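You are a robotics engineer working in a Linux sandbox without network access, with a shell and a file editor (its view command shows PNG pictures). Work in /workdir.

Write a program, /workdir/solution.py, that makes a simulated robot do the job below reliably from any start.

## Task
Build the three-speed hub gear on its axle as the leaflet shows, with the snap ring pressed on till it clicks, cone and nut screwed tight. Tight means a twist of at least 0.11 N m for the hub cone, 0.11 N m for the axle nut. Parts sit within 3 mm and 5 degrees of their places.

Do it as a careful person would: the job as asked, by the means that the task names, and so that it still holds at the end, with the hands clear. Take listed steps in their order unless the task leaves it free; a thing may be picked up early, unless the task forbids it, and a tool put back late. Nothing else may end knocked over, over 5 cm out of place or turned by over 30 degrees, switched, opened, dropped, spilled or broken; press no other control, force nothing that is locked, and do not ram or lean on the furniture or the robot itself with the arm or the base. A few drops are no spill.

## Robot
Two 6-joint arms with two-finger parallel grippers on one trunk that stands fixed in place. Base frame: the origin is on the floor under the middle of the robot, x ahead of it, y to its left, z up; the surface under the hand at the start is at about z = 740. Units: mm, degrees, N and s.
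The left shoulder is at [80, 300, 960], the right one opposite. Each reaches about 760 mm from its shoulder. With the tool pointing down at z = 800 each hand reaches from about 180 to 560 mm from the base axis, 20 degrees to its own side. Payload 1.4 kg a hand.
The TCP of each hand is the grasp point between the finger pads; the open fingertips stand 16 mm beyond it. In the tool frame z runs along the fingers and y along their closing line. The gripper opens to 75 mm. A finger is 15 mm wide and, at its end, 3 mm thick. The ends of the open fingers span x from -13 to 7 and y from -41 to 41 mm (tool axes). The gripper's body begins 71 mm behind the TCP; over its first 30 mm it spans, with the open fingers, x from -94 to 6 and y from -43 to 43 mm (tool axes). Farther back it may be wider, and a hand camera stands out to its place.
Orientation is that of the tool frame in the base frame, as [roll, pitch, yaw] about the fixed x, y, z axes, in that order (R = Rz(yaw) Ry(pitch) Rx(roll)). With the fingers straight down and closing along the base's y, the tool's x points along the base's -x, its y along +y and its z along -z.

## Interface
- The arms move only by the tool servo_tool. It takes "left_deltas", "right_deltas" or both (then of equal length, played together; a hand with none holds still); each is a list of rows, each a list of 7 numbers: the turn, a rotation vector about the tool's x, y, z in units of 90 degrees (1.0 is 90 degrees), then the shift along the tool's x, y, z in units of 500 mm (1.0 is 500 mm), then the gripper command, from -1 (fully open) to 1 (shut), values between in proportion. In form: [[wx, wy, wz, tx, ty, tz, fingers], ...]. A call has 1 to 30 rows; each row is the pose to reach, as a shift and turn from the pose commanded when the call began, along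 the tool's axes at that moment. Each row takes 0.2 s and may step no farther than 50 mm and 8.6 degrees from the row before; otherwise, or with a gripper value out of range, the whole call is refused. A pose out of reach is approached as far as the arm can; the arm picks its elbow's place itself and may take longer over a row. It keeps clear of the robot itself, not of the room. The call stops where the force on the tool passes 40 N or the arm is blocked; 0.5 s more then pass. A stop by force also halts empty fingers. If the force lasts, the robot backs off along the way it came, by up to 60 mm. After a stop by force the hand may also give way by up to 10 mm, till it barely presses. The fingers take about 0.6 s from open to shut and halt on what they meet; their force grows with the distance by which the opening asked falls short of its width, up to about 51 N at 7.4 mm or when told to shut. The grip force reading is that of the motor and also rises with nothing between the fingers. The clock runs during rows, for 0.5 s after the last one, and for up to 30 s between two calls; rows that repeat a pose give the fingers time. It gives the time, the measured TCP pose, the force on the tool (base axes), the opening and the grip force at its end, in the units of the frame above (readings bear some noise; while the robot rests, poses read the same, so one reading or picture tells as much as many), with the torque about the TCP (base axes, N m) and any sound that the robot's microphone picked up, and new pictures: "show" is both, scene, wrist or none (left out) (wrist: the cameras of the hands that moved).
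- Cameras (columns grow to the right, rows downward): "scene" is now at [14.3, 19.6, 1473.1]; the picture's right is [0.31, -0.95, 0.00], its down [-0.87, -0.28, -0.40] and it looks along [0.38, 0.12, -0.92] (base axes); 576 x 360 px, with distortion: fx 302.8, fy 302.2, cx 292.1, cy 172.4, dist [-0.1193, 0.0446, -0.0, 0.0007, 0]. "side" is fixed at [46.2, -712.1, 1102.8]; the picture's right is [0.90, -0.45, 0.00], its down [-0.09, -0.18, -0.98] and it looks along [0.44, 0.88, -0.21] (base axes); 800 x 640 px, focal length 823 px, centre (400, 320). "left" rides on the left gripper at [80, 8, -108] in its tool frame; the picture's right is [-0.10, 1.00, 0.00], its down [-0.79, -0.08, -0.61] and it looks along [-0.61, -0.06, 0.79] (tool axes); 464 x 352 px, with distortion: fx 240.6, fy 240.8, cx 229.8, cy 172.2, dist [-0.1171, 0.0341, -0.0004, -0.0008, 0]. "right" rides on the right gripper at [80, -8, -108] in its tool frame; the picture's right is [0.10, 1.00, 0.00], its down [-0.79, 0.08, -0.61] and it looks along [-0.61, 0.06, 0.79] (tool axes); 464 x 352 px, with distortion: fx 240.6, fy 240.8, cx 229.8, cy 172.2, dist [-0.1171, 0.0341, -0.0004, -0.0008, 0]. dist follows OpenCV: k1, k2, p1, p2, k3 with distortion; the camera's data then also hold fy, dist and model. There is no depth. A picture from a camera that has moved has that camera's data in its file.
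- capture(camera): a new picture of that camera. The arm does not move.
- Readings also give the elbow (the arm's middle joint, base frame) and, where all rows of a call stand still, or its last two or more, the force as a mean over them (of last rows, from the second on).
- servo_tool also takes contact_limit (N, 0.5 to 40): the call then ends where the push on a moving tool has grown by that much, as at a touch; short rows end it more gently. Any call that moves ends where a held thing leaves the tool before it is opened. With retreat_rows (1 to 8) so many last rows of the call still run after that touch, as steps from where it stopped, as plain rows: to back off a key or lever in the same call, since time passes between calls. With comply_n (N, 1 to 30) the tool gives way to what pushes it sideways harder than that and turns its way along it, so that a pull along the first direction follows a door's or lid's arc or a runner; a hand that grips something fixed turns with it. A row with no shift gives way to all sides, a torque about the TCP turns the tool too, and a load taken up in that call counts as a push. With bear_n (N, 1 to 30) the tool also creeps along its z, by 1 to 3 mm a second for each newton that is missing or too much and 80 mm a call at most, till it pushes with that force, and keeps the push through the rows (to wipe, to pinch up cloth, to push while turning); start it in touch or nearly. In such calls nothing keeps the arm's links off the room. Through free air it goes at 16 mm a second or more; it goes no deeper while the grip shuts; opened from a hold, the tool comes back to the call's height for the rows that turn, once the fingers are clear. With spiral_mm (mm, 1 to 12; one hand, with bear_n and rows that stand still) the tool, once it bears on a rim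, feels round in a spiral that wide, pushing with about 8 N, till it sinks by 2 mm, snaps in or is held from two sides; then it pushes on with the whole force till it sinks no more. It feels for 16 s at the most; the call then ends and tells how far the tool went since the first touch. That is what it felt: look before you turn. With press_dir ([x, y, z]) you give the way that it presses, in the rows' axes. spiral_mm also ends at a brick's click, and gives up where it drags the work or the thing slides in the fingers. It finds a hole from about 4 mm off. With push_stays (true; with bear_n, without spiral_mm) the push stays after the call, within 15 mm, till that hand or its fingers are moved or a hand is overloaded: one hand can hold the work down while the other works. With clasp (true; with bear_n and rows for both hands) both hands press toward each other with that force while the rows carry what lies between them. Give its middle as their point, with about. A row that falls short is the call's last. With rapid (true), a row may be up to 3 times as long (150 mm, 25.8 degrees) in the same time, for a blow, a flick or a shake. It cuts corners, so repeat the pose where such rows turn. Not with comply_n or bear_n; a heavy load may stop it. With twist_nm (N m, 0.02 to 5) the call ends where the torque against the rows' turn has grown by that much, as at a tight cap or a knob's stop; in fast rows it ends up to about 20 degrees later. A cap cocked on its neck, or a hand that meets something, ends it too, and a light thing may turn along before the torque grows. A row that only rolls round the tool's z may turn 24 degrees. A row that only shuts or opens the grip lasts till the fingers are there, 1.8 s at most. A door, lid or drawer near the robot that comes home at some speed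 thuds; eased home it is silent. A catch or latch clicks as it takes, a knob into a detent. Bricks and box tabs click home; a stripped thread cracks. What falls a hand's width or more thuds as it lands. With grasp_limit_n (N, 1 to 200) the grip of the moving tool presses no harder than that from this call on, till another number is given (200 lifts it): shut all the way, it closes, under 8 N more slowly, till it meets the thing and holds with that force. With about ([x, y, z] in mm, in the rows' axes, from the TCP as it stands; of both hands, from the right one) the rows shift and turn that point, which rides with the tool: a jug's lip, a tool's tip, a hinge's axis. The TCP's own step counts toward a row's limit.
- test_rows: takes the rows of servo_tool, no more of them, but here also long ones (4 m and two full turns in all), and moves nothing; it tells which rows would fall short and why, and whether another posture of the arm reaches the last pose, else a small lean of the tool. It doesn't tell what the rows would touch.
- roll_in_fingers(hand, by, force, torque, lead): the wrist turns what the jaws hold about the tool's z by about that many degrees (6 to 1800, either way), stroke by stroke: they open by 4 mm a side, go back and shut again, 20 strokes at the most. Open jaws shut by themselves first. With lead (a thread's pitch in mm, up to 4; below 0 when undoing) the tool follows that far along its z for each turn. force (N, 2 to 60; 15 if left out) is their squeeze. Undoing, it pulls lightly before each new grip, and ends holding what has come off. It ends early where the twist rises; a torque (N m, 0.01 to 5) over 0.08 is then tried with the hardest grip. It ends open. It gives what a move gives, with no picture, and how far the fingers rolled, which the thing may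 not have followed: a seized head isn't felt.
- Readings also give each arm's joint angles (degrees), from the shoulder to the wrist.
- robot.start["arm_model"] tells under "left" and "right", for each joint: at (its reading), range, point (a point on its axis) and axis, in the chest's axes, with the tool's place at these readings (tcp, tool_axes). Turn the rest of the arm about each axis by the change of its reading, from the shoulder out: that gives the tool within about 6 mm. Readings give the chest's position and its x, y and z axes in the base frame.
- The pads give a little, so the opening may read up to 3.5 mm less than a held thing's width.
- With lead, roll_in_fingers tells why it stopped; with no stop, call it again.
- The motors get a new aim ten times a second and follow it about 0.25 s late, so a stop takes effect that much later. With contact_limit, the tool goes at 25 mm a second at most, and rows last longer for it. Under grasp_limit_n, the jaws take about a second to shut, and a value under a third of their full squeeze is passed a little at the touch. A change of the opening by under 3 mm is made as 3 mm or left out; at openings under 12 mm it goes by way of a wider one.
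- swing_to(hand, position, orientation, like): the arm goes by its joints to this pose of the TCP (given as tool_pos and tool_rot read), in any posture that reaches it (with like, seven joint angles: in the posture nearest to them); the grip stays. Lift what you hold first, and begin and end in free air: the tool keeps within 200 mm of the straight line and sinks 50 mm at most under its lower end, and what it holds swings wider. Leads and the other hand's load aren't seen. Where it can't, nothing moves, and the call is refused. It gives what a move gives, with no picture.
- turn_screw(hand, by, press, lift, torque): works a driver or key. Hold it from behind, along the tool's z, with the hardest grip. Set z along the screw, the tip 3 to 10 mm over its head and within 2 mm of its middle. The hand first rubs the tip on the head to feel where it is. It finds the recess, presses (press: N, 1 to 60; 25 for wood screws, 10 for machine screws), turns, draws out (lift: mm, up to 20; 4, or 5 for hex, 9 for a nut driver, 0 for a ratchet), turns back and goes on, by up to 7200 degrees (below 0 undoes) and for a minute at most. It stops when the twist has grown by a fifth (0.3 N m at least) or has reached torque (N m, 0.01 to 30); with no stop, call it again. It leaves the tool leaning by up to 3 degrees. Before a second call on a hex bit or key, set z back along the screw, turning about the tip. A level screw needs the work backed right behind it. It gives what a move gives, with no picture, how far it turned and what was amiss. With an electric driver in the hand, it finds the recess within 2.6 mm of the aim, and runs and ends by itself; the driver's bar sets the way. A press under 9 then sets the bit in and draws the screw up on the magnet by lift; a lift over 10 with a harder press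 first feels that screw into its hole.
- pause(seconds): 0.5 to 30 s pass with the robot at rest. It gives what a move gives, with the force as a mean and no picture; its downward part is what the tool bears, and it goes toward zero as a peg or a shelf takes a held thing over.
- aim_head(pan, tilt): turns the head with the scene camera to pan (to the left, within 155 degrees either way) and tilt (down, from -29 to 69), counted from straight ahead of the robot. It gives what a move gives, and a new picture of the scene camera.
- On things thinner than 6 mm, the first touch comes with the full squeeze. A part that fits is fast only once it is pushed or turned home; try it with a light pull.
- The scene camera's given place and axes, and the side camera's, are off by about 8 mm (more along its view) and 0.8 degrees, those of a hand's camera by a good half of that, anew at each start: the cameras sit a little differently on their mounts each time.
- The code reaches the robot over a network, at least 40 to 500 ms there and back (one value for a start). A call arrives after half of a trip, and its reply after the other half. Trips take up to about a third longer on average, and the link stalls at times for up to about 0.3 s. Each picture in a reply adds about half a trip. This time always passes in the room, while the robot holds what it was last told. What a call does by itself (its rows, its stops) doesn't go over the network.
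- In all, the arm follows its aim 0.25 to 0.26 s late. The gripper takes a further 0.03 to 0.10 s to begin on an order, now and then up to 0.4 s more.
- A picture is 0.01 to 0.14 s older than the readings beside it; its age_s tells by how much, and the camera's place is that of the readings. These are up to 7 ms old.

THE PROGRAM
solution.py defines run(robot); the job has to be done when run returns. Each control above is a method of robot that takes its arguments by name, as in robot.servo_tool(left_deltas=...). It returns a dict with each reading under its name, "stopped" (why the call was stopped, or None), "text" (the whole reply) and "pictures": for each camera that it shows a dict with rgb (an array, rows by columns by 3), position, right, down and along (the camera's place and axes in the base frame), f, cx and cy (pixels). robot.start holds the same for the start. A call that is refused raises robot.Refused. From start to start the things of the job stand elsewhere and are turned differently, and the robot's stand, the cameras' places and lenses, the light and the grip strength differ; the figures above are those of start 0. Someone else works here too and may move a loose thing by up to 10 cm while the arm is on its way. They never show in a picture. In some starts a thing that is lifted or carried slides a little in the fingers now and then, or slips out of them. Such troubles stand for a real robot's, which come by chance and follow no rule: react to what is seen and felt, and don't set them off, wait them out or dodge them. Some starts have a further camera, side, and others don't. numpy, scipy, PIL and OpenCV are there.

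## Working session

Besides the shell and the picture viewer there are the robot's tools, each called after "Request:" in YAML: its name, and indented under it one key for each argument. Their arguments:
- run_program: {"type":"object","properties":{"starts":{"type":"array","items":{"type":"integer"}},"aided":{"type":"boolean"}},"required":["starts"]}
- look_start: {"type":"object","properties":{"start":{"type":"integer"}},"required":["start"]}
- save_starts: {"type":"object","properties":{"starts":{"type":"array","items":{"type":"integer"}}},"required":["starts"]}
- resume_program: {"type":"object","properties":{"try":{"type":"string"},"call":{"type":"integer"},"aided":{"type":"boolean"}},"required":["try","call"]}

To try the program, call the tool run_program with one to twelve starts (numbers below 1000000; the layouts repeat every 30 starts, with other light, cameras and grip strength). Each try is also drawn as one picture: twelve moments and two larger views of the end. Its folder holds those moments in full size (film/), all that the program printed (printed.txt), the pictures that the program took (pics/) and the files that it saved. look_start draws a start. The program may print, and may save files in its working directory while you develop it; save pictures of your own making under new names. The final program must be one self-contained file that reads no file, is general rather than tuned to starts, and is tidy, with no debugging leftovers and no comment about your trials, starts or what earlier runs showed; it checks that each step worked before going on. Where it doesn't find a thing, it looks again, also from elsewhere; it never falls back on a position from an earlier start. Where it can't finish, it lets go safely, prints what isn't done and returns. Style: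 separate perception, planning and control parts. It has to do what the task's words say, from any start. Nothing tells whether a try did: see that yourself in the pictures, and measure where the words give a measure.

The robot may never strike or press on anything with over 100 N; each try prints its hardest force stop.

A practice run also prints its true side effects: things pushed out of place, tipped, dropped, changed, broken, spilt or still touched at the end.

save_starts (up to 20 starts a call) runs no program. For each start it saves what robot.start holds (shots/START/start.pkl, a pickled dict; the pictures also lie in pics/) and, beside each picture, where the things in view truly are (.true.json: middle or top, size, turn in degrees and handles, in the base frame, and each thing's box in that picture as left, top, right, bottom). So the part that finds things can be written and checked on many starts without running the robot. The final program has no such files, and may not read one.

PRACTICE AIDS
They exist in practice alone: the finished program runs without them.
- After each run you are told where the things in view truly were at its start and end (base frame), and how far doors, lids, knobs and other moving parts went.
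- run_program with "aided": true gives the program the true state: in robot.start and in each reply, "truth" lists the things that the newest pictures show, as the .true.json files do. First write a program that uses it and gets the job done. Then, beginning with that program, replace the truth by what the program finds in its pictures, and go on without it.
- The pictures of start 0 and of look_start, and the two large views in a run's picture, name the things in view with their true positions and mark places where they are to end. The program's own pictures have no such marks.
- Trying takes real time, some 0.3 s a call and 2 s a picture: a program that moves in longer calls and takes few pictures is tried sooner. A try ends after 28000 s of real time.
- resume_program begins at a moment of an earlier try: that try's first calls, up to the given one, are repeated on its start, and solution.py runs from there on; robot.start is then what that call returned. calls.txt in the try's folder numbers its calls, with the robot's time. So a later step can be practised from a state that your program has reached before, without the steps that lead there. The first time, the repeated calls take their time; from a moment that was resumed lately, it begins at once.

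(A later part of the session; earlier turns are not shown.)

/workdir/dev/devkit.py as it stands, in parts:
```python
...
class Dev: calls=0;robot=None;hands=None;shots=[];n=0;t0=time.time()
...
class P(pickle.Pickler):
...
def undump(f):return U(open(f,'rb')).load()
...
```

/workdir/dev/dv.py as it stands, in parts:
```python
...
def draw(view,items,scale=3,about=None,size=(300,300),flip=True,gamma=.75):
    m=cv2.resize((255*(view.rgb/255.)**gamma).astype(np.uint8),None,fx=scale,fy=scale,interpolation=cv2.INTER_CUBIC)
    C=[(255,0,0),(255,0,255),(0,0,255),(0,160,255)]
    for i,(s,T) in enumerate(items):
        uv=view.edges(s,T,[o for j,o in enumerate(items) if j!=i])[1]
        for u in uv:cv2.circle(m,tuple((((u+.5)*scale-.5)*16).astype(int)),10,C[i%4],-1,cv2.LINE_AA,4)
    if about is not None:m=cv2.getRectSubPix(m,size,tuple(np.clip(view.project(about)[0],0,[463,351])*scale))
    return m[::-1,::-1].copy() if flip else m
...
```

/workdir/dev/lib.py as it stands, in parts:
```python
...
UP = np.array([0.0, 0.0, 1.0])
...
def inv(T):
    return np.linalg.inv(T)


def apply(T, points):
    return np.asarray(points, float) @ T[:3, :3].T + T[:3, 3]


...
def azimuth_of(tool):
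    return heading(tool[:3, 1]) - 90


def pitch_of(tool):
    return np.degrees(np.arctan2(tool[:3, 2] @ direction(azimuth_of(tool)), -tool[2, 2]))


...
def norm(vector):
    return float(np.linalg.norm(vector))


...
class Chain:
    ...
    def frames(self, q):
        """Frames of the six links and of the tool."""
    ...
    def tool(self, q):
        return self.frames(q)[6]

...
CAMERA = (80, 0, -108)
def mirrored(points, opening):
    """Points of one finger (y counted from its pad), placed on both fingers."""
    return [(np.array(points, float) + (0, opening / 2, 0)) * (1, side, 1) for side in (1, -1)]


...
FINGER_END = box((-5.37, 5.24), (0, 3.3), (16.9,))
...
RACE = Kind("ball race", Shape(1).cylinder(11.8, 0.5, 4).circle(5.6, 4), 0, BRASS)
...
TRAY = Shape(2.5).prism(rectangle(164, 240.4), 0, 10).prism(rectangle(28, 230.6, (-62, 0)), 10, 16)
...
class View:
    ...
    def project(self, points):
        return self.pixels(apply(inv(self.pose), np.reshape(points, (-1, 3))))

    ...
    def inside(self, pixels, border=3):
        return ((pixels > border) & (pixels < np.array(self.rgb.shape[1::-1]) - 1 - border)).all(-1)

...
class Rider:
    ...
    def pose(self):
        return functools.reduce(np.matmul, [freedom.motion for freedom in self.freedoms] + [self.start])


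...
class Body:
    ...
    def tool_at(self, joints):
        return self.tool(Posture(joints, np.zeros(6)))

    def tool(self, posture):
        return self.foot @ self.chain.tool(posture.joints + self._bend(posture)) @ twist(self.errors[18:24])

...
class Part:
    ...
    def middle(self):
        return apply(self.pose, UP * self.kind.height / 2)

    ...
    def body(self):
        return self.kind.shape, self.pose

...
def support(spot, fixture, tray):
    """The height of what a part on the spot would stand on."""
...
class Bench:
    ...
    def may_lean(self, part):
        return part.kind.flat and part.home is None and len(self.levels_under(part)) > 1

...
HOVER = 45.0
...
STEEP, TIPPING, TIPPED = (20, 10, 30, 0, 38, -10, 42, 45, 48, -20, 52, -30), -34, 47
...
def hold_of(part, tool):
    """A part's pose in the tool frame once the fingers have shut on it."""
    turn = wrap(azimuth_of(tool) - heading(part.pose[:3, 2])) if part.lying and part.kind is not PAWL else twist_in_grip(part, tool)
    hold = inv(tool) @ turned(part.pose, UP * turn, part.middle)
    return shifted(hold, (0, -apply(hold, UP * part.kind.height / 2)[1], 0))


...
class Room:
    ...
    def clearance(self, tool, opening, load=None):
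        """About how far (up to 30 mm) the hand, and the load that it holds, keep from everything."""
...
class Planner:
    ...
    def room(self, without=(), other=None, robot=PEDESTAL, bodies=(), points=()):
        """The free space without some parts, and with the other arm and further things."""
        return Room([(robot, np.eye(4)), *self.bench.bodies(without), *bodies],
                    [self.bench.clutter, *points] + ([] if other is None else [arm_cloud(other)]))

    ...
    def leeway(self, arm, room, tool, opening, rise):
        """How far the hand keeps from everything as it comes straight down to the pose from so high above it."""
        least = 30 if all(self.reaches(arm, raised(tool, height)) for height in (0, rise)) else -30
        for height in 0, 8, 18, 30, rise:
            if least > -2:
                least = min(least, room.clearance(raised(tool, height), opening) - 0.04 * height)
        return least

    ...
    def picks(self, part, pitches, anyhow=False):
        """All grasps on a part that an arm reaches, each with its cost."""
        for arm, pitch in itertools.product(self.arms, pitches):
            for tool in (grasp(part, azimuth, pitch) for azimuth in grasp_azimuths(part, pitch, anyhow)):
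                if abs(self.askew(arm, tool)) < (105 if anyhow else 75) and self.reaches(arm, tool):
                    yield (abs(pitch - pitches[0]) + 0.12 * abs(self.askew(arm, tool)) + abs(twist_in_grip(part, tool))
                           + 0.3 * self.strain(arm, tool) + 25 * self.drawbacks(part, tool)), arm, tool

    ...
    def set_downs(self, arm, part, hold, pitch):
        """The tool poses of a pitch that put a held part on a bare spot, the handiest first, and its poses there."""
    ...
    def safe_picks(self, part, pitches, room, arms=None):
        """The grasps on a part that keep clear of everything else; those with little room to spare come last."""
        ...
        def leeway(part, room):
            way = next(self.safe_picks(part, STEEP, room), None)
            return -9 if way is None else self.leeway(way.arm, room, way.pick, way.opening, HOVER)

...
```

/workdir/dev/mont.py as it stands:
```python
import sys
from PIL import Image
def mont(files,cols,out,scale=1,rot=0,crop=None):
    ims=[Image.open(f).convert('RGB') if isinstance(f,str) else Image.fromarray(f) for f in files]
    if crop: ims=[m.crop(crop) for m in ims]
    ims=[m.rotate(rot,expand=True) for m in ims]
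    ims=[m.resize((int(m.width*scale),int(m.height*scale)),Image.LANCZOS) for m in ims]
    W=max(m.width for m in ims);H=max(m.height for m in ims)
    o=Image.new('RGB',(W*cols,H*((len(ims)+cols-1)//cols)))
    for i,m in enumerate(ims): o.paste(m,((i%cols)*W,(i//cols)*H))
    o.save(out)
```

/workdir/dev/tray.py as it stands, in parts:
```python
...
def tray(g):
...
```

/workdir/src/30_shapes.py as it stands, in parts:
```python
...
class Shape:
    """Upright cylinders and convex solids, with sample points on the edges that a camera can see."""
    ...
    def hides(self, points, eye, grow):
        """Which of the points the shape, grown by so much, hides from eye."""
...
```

```bash
cd /workdir; cat dev/sn.py; sed -n '/^\[111 c1184/,/^\[115 c1234/p' runs/066_start24/log.txt | sed -E 's/ +/ /g' | cut -c1-150
```

```text
# show notes: sn.py rundir n n n ... [s=scale] [w=size] [c=cols] [raw]
from dv import *
o=dict(s='3',w='400',c='4');A=[a for a in sys.argv[2:] if a.isdigit()];o.update(a.split('=') for a in sys.argv[2:] if '=' in a)
ims=[];d=sys.argv[1] if '/' in sys.argv[1] else '../runs/'+sys.argv[1]
for n in map(int,A):
    tag,kind,pose,views,bodies=undump(f'{d}/n{n:03d}.pkl');c=apply(pose,UP*kind.height/2)
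    for v in views[-2:] if 'last' not in sys.argv else views[-1:]:
        near=[b for b in bodies if norm((b[1][:3,3]-c)[:2])<45]
        m=draw(v,[] if 'raw' in sys.argv else [(kind.shape,pose)]+near,float(o['s']),c,(int(o['w']),)*2);
        if 'nov' in sys.argv and getattr(v,'novelty',None) is not None:
            ims.append(m);v.rgb=np.uint8(np.dstack([v.novelty]*3)*200);m=draw(v,[(kind.shape,pose)],float(o['s']),c,(int(o['w']),)*2)
        cv2.putText(m,str(n),(3,14),0,.5,(255,255,0));ims.append(m)
mont(ims,int(o['c']),'../pics/a.png')
[111 c1184] locate pawl 0.78 [-121.4 83.2 2.3] tilt [47.7 31.8] yaw 123.7 0.08
 c1184 closing in [1.1 0.9 1.9]
 c1185 gripped 10.9 12
 c1192 down 3.0 [-0.8 2. 3.1]
 c1193 down 2.0 [1. 1.4 3.2]
 c1194 down 1.0 [1.9 0.8 2.9]
 c1195 down 0.0 [2.2 0.7 2.7]
 c1198 way pawl left 44.0 3.3 -1.5
 c1198 turn left 71.2 -74.6 15.4 1
 c1204 gripped 55.4 56
 c1205 turned [1.3 0.3 0.2 0. 0.1 0.3] 43.3
 c1217 nearby 0.3 0.8 120.6 90.0
[112 c1217] locate pawl 0.83 [-28.9 109.4 2.4] tilt [ 53. -21.9] yaw 67.6 0.1
 c1217 detour pawl left 20.0 -5.0 [337.9 162.6 757.4] 60.4 28
[113 c1227] locate pawl 0.71 [-30.2 109.8 2.8] tilt [ 53.2 -21.3] yaw 68.2 0.1
 c1227 closing in [ 0.2 -1.2 43.3]
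[114 c1231] locate pawl 0.74 [-30. 109.8 2.5] tilt [ 53. -21.7] yaw 67.9 0.1
 c1231 closing in [ 0.4 0.2 16.4]
[115 c1234] locate pawl 0.73 [-29.7 109.5 2.3] tilt [ 52.9 -22. ] yaw 67.7 0.1
```

```bash
cd /workdir; ls runs/066_start176/film | head -20; grep -E "^(114[2-9]|115[01]) " runs/066_start176/moves.txt | cut -c1-200 | awk '{print $1,$2,$4,"aim",$5,$6,$7,$8,$9,$10,"is",$23,$24,$25,$26,$27,$28}'; cat src/20_kinematics.py
```

```text
00_0s.png
01_52s.png
02_93s.png
03_164s.png
04_292s.png
05_451s.png
06_617s.png
07_846s.png
08_1044s.png
09_1285s.png
10_1506s.png
11_1842s.png
1145 -1 35 aim 21.34 39.442 95.546 58.593 33.677 -60.695 is 21.256 39.413 95.71 58.084 33.631 -60.782
1147 -1 3 aim 23.783 39.442 95.546 58.593 33.677 -60.695 is 22.888 39.686 95.509 58.224 33.857 -60.904
1151 -1 5 aim 22.765 35.83 94.615 63.076 33.897 -61.021 is 23.343 35.885 94.564 63.027 33.706 -60.983
# ---------------------------------------------------------------------------
# Kinematics
# ---------------------------------------------------------------------------

class Chain:
    """Nominal kinematics of one arm. Joints: swivel, shoulder, elbow, wrist pitch, yaw and roll."""

    AXES = (2, 1, 1, 1, 0, 2)
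    MASSES = np.array([0.0, 1.47, 0.98, 0.47, 0.40, 0.70])

    def __init__(self, model, chest):
        real = [i for i, axis in enumerate(model["axis"]) if norm(axis) > 0.5]
        points = np.array(model["point"])[real] + chest
        axes = np.array(model["axis"])[real]
        tool = frame(np.array(model["tcp"]) + chest, rot(rotvec(np.array(model["tool_axes"]).T)))
        wrist = points[5] + axes[5] * np.dot(points[4] - points[5], axes[5])
        self.base = np.r_[points[0, :2], points[1, 2]]
        self.links = np.zeros((6, 3))
        self.links[0] = self.base
        self.links[1, 0] = norm(points[1] - self.base)
        self.links[2:5, 2] = [norm(points[2] - points[1]), norm(points[3] - points[2]), norm(wrist - points[3])]
        self.tip = -apply(inv(tool), wrist)
        self.centres = np.r_[self.links[1:] / 2, [UP * 0.45 * self.tip[2]]]
        at = self.joints(tool)
        signs = np.sign([np.dot(T[:3, k], a) for T, k, a in zip(self.frames(at), self.AXES, axes)])
        travel = np.array(model["range"])[real] - np.array(model["at"])[real, None]
        self.limits = np.sort(at[:, None] + signs[:, None] * travel, axis=1)
        self.limits[2, 0] = 0.0

    def frames(self, q):
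        """Frames of the six links and of the tool."""
        T, out = np.eye(4), []
        for link, axis, angle in zip(self.links, self.AXES, np.radians(q)):
            i, j = (axis + 1) % 3, (axis + 2) % 3
            step = frame(link)
            step[i, i] = step[j, j] = math.cos(angle)
            step[j, i] = math.sin(angle)
            step[i, j] = -step[j, i]
            T = T @ step
            out.append(T)
        return np.array(out + [T @ frame(self.tip)])

    def tool(self, q):
        return self.frames(q)[6]

    def joints(self, T):
        """Joint angles for a tool pose; out of reach the elbow comes out straight."""
        wrist = T[:3, 3] - T[:3, :3] @ self.tip - self.base
        swivel = math.atan2(wrist[1], wrist[0])
        cos, sin = math.cos(swivel), math.sin(swivel)
        ahead, aside = cos * T[0] + sin * T[1], cos * T[1] - sin * T[0]
        lean = math.atan2(ahead[2], T[2, 2]) % (2 * math.pi)
        upper, fore, hand = self.links[2:5, 2]
        out = math.hypot(wrist[0], wrist[1]) - self.links[1, 0] - hand * math.sin(lean)
        up = wrist[2] - hand * math.cos(lean)
        elbow = math.acos(min(1, max(-1, (out ** 2 + up ** 2 - upper ** 2 - fore ** 2) / (2 * upper * fore))))
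        shoulder = math.atan2(out, up) - math.atan2(fore * math.sin(elbow), upper + fore * math.cos(elbow))
        yaw = -math.asin(min(1, max(-1, aside[2])))
        return np.degrees([swivel, shoulder, elbow, lean - shoulder - elbow, yaw, math.atan2(aside[0], aside[1])])

    def margin(self, q):
        """Degrees between the joints and their nearest limit."""
        return min((q - self.limits[:, 0]).min(), (self.limits[:, 1] - q).min())

    def axes(self, frames):
        return frames[np.arange(6), :3, self.AXES]

    def gravity(self, q):
        """Torque (N m) of the arm's own weight about each joint."""
        frames = self.frames(q)
        centres = np.einsum("nij,nj->ni", frames[:6, :3, :3], self.centres) + frames[:6, :3, 3]
        mass = np.cumsum(self.MASSES[::-1])[::-1]
        moment = np.cumsum((centres * self.MASSES[:, None])[::-1], axis=0)[::-1] - mass[:, None] * frames[:6, :3, 3]
        axes = self.axes(frames)
        return 9.81e-3 * (moment[:, 0] * axes[:, 1] - moment[:, 1] * axes[:, 0])

    def torques(self, q, force, moment=(0, 0, 0)):
        """Joint torques (N m) with which the TCP exerts a force and a moment."""
        frames = self.frames(q)
        levers = (frames[6, :3, 3] - frames[:6, :3, 3]) / 1000
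        return (self.axes(frames) * (np.cross(levers, force) + moment)).sum(1)
```

View /workdir/runs/066_start176/film.png

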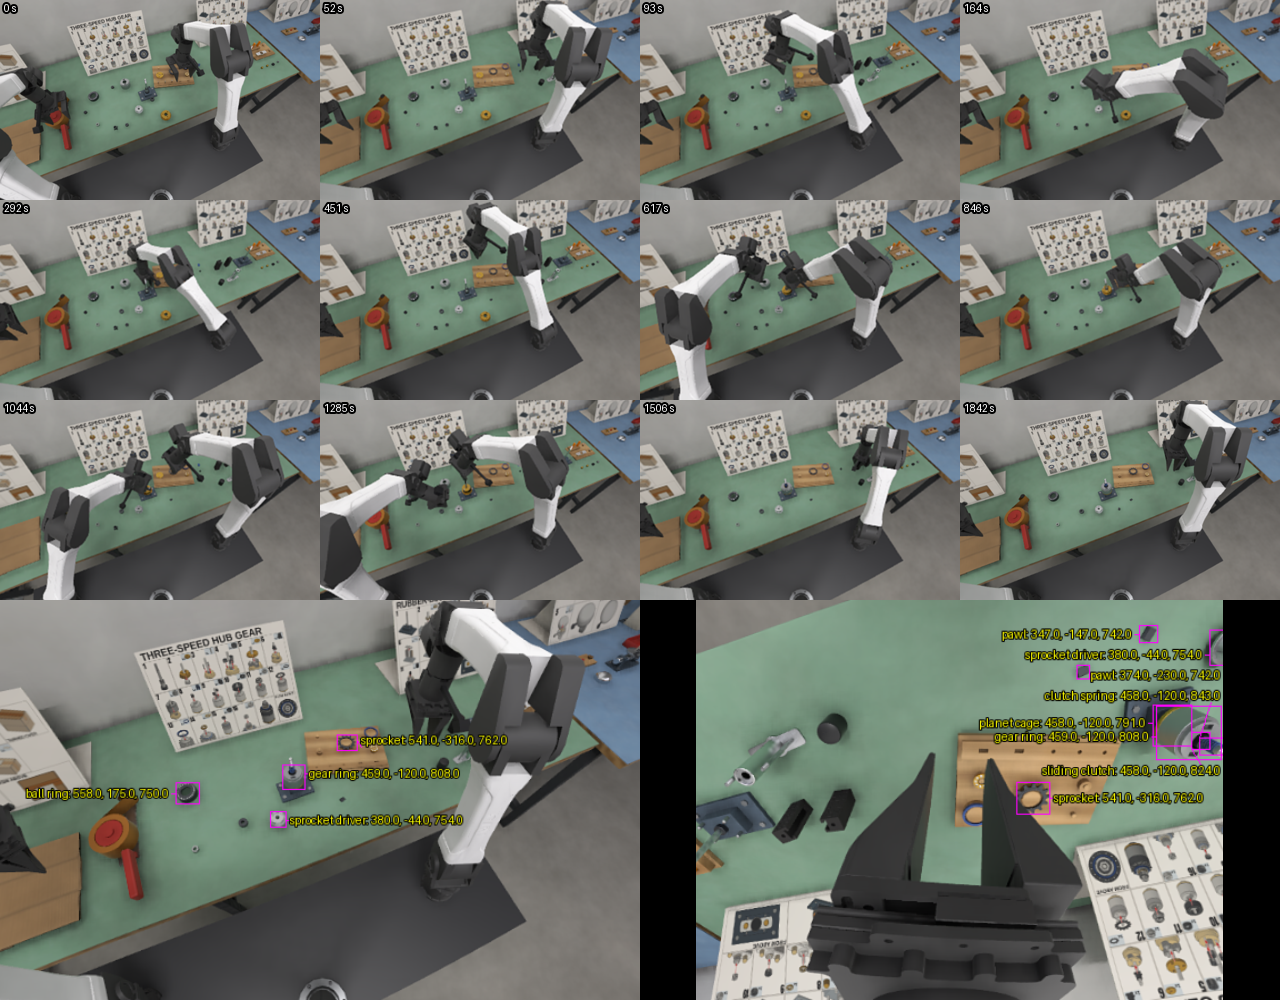

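```bash
cd /workdir/dev; cat > /tmp/q.py <<'EOF'
from dv import *
_,h=undump('../runs/066_start176/cp_setback1150.pkl');a=h.arms[1];b=h.bench
q=np.array([22.888,39.686,95.509,58.224,33.857,-60.904])
F=a.chain.frames(q+a.body.errors[:6]);print(F[:,:3,3].round(0),b.axle)
T=a.body.tool_at(q);print(T.round(2),azimuth_of(T),pitch_of(T))
print('axle top in tool',apply(inv(T),b.axle+146*UP),'cam',apply(T,CAMERA))
print(h.planner.room().clearance(T,75), h.arms[0].tool[:3,3])
print([ (p.kind.name,p.middle.round()) for p in b.loose])
EOF
./py /tmp/q.py; ls ../runs/066_start176/pics | wc -l; grep -n -E "^ *11(4[2-9]|50)" ../runs/066_start176/calls.txt | cut -c1-150
```

```text
[[  60. -300.  960.]
 [  78. -292.  960.]
 [ 237. -228. 1161.]
 [ 401. -161.  982.]
 [ 383. -168.  911.]
 [ 383. -168.  911.]
 [ 378. -298.  798.]] [ 450.07 -117.92  740.  ]
[[  -0.02   -1.     -0.01  378.35]
 [  -0.83    0.03   -0.56 -302.43]
 [   0.56   -0.     -0.83  800.6 ]
 [   0.      0.      0.      1.  ]] 88.38431913723718 -33.837212984088836
axle top in tool [-107.38  -66.64 -174.67] cam [ 377.94 -308.73  934.85]
20.393646382693873 [332.56 402.95 980.24]
[('sprocket driver', array([372., -41., 753.])), ('axle nut', array([375., 188., 744.])), ('ball ring', array([552., 178., 750.])), ('hub cone', array([398.,  49., 747.])), ('pawl', array([ 369., -229.,  742.])), ('pawl', array([ 341., -144.,  742.]))]
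668
1142:1142 1543.8 s test_rows
1143:1143 1544.9 s swing_to
1144:1144 1551.5 s servo_tool
1145:1145 1553.7 s servo_tool
1146:1146 1555.1 s servo_tool
1147:1147 1556.2 s servo_tool
1148:1148 1557.3 s pause
1149:1149 1557.4 s capture
1150:1150 1558.6 s servo_tool
```

```bash
cd /workdir/dev; ls ../runs/066_start24/ | grep -E "cp_(rec|set)|sweep" | tail -8 | tr '\n' ' '; cat > /tmp/q.py <<'EOF'
from dv import *
_,h=undump('../runs/066_start24/cp_recovered2137.pkl');b=h.bench;pl=h.planner;Dev.hands=h
p=[p for p in b.loose if p.kind is RACE][0];print(apply(inv(b.tray),p.pose[:3,3]),b.may_lean(p))
room=pl.room([p]);O=sorted(pl.picks(p,STEEP,True),key=lambda o:o[0]);print(len(O))
print(np.sort([round(pl.leeway(a,room,t,33.6,HOVER),1) for c,a,t in O])[-10:])
d=np.linalg.norm((b.clutter-p.middle)[:,:2],axis=1);print((d<40).sum(),b.clutter[d<40][:,2].max(initial=0))
V=undump('../runs/066_start24/sweep2137.pkl');V=sorted(V,key=lambda v:norm(v.pose[:3,3]-p.middle))
V=[v for v in V if v.inside(v.project(p.middle)[0],20)][:4]
mont([draw(v,[p.body,(TRAY,b.tray)],3,p.middle,(380,380)) for v in V],4,'../pics/a.png')
EOF
rm -f ../pics/a.png; ./py /tmp/q.py
```

```text
cp_setback877.pkl cp_setback921.pkl sweep1005.pkl sweep1585.pkl sweep1794.pkl sweep2137.pkl sweep2217.pkl sweep2297.pkl [ 14.15 -79.6   10.  ] True
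200
[2.3 2.3 2.4 2.5 2.7 2.7 2.8 2.8 2.8 2.8]
0 0.0
```

View /workdir/pics/a.png

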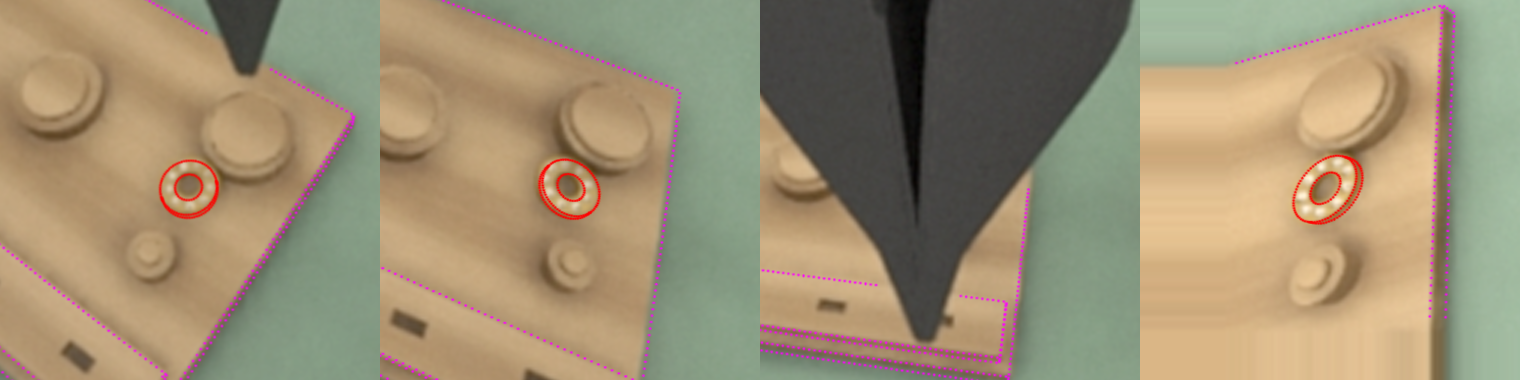

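```bash
cd /workdir/dev; cat > /tmp/q.py <<'EOF'
from dv import *
_,h=undump('../runs/066_start24/cp_recovered2137.pkl');b=h.bench;pl=h.planner;Dev.hands=h
p=[p for p in b.loose if p.kind is RACE][0];room=pl.room([p])
W=list(pl.safe_picks(p,STEEP,room));print(len(W),len(b.bare),[a.barred for a in h.arms])
O=sorted(pl.picks(p,STEEP,True),key=lambda o:-pl.leeway(o[1],room,o[2],33.6,HOVER))
t=O[0][2];P=apply(t,np.concatenate(mirrored(FINGER_END,33.6)));print(P[:,2].round(1),[support(x,b.fixture,b.tray) for x in P],b.tray[2])
for w in W[:1]:print(w.arm.side,pitch_of(w.pick),len(list(pl.set_downs(w.arm,p,hold_of(p,w.pick),pitch_of(w.pick)))))
print(Shape.hides.__doc__)
EOF
./py /tmp/q.py; grep -n "def hides" -A16 ../src/30_shapes.py
```

```text
127 569 [[], []]
[759.6 759.6 751.2 751.2 759.6 759.6 751.2 751.2] [750.0, 750.0, 750.0, 750.0, 750.0, 750.0, 750.0, 750.0] [  0.   0.   1. 740.]
right 52.0 0
Which of the points the shape, grown by so much, hides from eye.
77:    def hides(self, points, eye, grow):
78-        """Which of the points the shape, grown by so much, hides from eye."""
79-        rays, hidden = eye - points, np.zeros(len(points), bool)
80-        with np.errstate(all="ignore"):
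81-            a = (rays[:, :2] ** 2).sum(1)
82-            for x, y, radius, low, high, _ in self.cylinders:
83-                offsets = points[:, :2] - (x, y)
84-                b = (offsets * rays[:, :2]).sum(1)
85-                root = np.sqrt(b * b - a * ((offsets ** 2).sum(1) - (radius + grow) ** 2))
86-                under, over = (low - grow - points[:, 2]) / rays[:, 2], (high + grow - points[:, 2]) / rays[:, 2]
87-                enter = np.maximum(np.maximum((-b - root) / a, np.minimum(under, over)), 0)
88-                hidden |= enter < np.minimum(np.minimum((-b + root) / a, np.maximum(under, over)), 1)
89-            for planes, _ in self.solids:
90-                slopes = rays @ planes[:, :3].T
91-                cuts = (grow - planes[:, 3] - points @ planes[:, :3].T) / slopes
92-                hidden |= np.where(slopes < 0, cuts, 0).max(1, initial=0) < np.where(slopes >= 0, cuts, 1).min(1, initial=1)
93-        return hidden
```

```bash
free -m; cat /sys/fs/cgroup/memory.max 2>/dev/null; nproc; df -h /workdir | tail -1; cd /workdir; cat dev/x1.py; sed -n 1,75p src/40_vision.py
```

```text
               total        used        free      shared  buff/cache   available
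Mem:            3984         395        3354          13         497        3589
Swap:              0           0           0
2
/dev/vda        252G   41G   41G  50% /
import resource
_run=run
def _init(s,r,_f=Hands.__init__):
    _f(s,r);Dev.hands=s
Hands.__init__=_init
def run(robot):
    global LOGF
    LOGF=open('log.txt','w');Dev.robot=Counted(robot)
    try:_run(Dev.robot)
    except Exception:traceback.print_exc(file=LOGF,limit=-4)
    note('DONE' if all(Job(Dev.hands).done(s) for s in LEAFLET) else 'FAILED')
    note('rss',resource.getrusage(0).ru_maxrss//1024,'cpu',time.process_time())
# ---------------------------------------------------------------------------
# Perception: fitting models to pictures
# ---------------------------------------------------------------------------

class View:
    """A picture with its lens, the camera's pose and the robot's own parts that stand in it."""

    def __init__(self, picture, pose, blockers=()):
        self.picture, self.rgb = picture, picture["rgb"]
        self.focal = np.array([picture["f"], picture.get("fy", picture["f"])])
        self.centre = np.array([picture["cx"], picture["cy"]])
        self.distortion = np.array(picture.get("dist", [0] * 5), float)
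        self.pose = pose
        self.blockers = list(blockers)
        self.slack = 1.0
        self.novelty = self.attention = None

    def image(self):
        """The picture with its noise smoothed and its shadows lifted."""
        return cv2.GaussianBlur(255 * (self.rgb.astype(np.float32) / 255) ** 0.8, (0, 0), 0.6)

    def slopes(self):
        return [cv2.Sobel(self.image, -1, dx, 1 - dx) / 8 * (1 if self.attention is None else self.attention[..., None]) for dx in (1, 0)]

    def contrast(self):
        return contrast_to_bench(self.rgb)

    def clear(self):
        """The pixels that no part of the robot covers."""
        return ~silhouette(self, self.blockers, 3)

    def attend(self, earlier, bodies):
        """Heeds only the bodies and what has come into the picture since an earlier one from the same place."""
        kernel, now, before = np.ones((3, 3)), np.log(self.image + 25), np.log(earlier.image + 25)
        change = np.maximum(now - cv2.dilate(before, kernel), cv2.erode(before, kernel) - now).max(2)
        self.novelty = np.where(earlier.clear, cv2.morphologyEx(np.clip(change / 0.1 - 0.6, 0, 1), cv2.MORPH_CLOSE, kernel), 0.5)
        heeded = np.maximum(cv2.dilate(np.maximum(self.novelty, ~earlier.clear), np.ones((5, 5))), silhouette(self, bodies, 5))
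        self.attention = cv2.blur(np.float32(np.maximum(heeded, 0.15)), (3, 3))

    def pixels(self, points):
        """Pixels of points given in the camera's frame."""
        depth = np.maximum(points[:, 2], 1)
        x, y = np.clip(points[:, 0] / depth, -3, 3), np.clip(points[:, 1] / depth, -3, 3)
        r2 = x * x + y * y
        k1, k2, p1, p2, k3 = self.distortion
        gain = 1 + r2 * (k1 + r2 * (k2 + r2 * k3))
        return np.c_[x * gain + 2 * p1 * x * y + p2 * (r2 + 2 * x * x),
                     y * gain + p1 * (r2 + 2 * y * y) + 2 * p2 * x * y] * self.focal + self.centre

    def project(self, points):
        return self.pixels(apply(inv(self.pose), np.reshape(points, (-1, 3))))

    def scale(self, pose):
        """Pixels to the millimetre at a pose."""
        return self.focal[0] / norm(pose[:3, 3] - self.pose[:3, 3])

    def on_level(self, pixels, z):
        """Where the rays through the pixels meet the level z."""
        lens = np.array([[self.focal[0], 0, self.centre[0]], [0, self.focal[1], self.centre[1]], [0, 0, 1]])
        flat = cv2.undistortPoints(np.reshape(pixels, (-1, 1, 2)).astype(float), lens, self.distortion)[:, 0]
        rays = np.c_[flat, np.ones(len(flat))] @ self.pose[:3, :3].T
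        return self.pose[:3, 3] + rays * ((z - self.pose[2, 3]) / np.minimum(rays[:, 2:], -1e-3))

    def inside(self, pixels, border=3):
        return ((pixels > border) & (pixels < np.array(self.rgb.shape[1::-1]) - 1 - border)).all(-1)

    def sees(self, points, others, owner=None):
        """Which of the points neither the other bodies nor the hands hide."""
        free = np.ones(len(points), bool)
        for shape, pose in (*others, *(blocker for blocker in self.blockers if blocker[0] is not owner)):
            into = inv(pose)
```

```bash
cd /workdir/dev; grep -n "\.image\|\.slopes" ../src/*.py *.py | grep -v "^lib.py" | cut -c1-140 | head -20; cat sim.py | head -40; sed -n 1,122p ../src/10_geometry.py | grep -A1 "^def " | grep -v "^--" | paste - - | cut -c1-170
```

```text
../src/40_vision.py:25:        return [cv2.Sobel(self.image, -1, dx, 1 - dx) / 8 * (1 if self.attention is None else self.attention[..., Non
../src/40_vision.py:38:        kernel, now, before = np.ones((3, 3)), np.log(self.image + 25), np.log(earlier.image + 25)
../src/40_vision.py:99:        profile = sum(sample(self.image, lines + side * across) for side in (-0.8, 0, 0.8)) / 3
../src/40_vision.py:233:    right, down = (sample(slope, pixels + shifts[:, None]) for slope in view.slopes)
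../src/40_vision.py:263:        light = np.log(sample(view.image, pixels[None])[0].sum(1) + 30)
lib_old.py:570:        return [cv2.Sobel(self.image, -1, dx, 1 - dx) / 8 * (1 if self.attention is None else self.attention[..., None]) for 
lib_old.py:583:        kernel, now, before = np.ones((3, 3)), np.log(self.image + 25), np.log(earlier.image + 25)
lib_old.py:640:        profile = sum(sample(self.image, lines + side * across) for side in (-0.8, 0, 0.8)) / 3
lib_old.py:774:    right, down = (sample(slope, pixels + shifts[:, None]) for slope in view.slopes)
lib_old.py:819:        light = np.log(sample(view.image, pixels[None])[0].sum(1) + 30).reshape(3, 360).mean(0)
t3.py:9:        if op:v.image=cv2.morphologyEx(v.image,cv2.MORPH_OPEN,np.ones((op,1)))
t3.py:13:        if op:v.rgb=(255*(v.image/255)**1.25).astype(np.uint8)
from dv import *
FX=pickle.load(open('fixtures.pkl','rb'));KIND={k.name:k for k in PARTS_LIST}
def world(n):
    st=pickle.load(open(f'../shots/{n}/start.pkl','rb'));rob=type('R',(),dict(start=st))
    h=Hands(rob);Dev.hands=h;T=truth(n);x,y,yaw=FX[n]
    pins=sorted([np.array(t['centre']) for t in T if t['name']=='pinion pin'],key=lambda p:norm(p-[t['centre'] for t in T if t['name']=='cage plate'][0]))
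    pl=[t for t in T if t['name']=='cage plate'][0];tr=upright((*pl['centre'][:2],TABLE),pl['yaw']+50)@frame((5,-80.2,0))
    cal=type('C',(),dict(places={FIXTURE:upright((x-1.5,y-1.5,TABLE),yaw),TRAY:tr}));b=h.bench=Bench(cal);h.planner=Planner(b,h.arms)
    for t in T:
        k=KIND.get(t['name'])
        if k and k not in(PIN,PLATE,SPROCKET):
            c=t['centre'];b.loose.append(Part(k,laid(k,(*c[:2],TABLE),t['yaw']) if t['tilt']>45 else upright((*c[:2],t['foot_top_z'][0]),t['yaw'])))
    G=Grid.CELLS[::7,::7].reshape(-1,2);b.bare=G[(G[:,0]>270)&(G[:,0]<690)&(G[:,1]>-280)&(G[:,1]<340)]
    return h
def put(b,part,site):
    (b.on_tray if part in b.on_tray else b.loose).remove(part);part.pose=site.seat();part.site=site;part.carrier=site.carrier if site.step.eccentric or site.step.period else None;b.built.append(part)
def rot(vector):	    """Rotation matrix of a rotation vector."""
def rotvec(R):	    """Rotation vector of a rotation matrix."""
def frame(position=(0, 0, 0), R=None):	    T = np.eye(4)
def twist(x):	    """Pose of a shift x[:3] and a rotation vector x[3:]."""
def untwist(T):	    return np.r_[T[:3, 3], rotvec(T[:3, :3])]
def inv(T):	    return np.linalg.inv(T)
def apply(T, points):	    return np.asarray(points, float) @ T[:3, :3].T + T[:3, 3]
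def shifted(T, shift):	    """T moved along the axes of the base frame."""
def raised(T, height):	    return shifted(T, UP * height)
def turned(T, vector, about):	    """T turned by a rotation vector about a point of the base frame."""
def between(A, B, part):	    """The pose that lies the given part of the way from A to B."""
def upright(position, yaw=0.0):	    return frame(position, rot(UP * yaw))
def leaning(position, azimuth, pitch):	    """Tool pose with a level closing line, the fingers leaning out by pitch toward azimuth."""
def heading(vector):	    return np.degrees(np.arctan2(vector[1], vector[0]))
def direction(azimuth):	    return rot(UP * azimuth)[:, 0]
def yaw_of(T):	    return np.degrees(np.arctan2(T[1, 0] - T[0, 1], T[0, 0] + T[1, 1]))
def tilt_of(T):	    return np.degrees(np.arccos(np.clip(T[2, 2], -1, 1)))
def azimuth_of(tool):	    return heading(tool[:3, 1]) - 90
def pitch_of(tool):	    return np.degrees(np.arctan2(tool[:3, 2] @ direction(azimuth_of(tool)), -tool[2, 2]))
def wrap(angle, period=360.0):	    return (angle + period / 2) % period - period / 2
def norm(vector):	    return float(np.linalg.norm(vector))
def unit(vector):	    return vector / norm(vector)
def ngon(radius, corners, phase=0.0, centre=(0, 0)):	    angles = np.radians(phase) + np.arange(corners) * 2 * np.pi / corners
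def rectangle(length, width, centre=(0, 0), yaw=0.0):	    corners = np.array([[1, 1], [-1, 1], [-1, -1], [1, -1]]) * (length / 2, width / 2)
```

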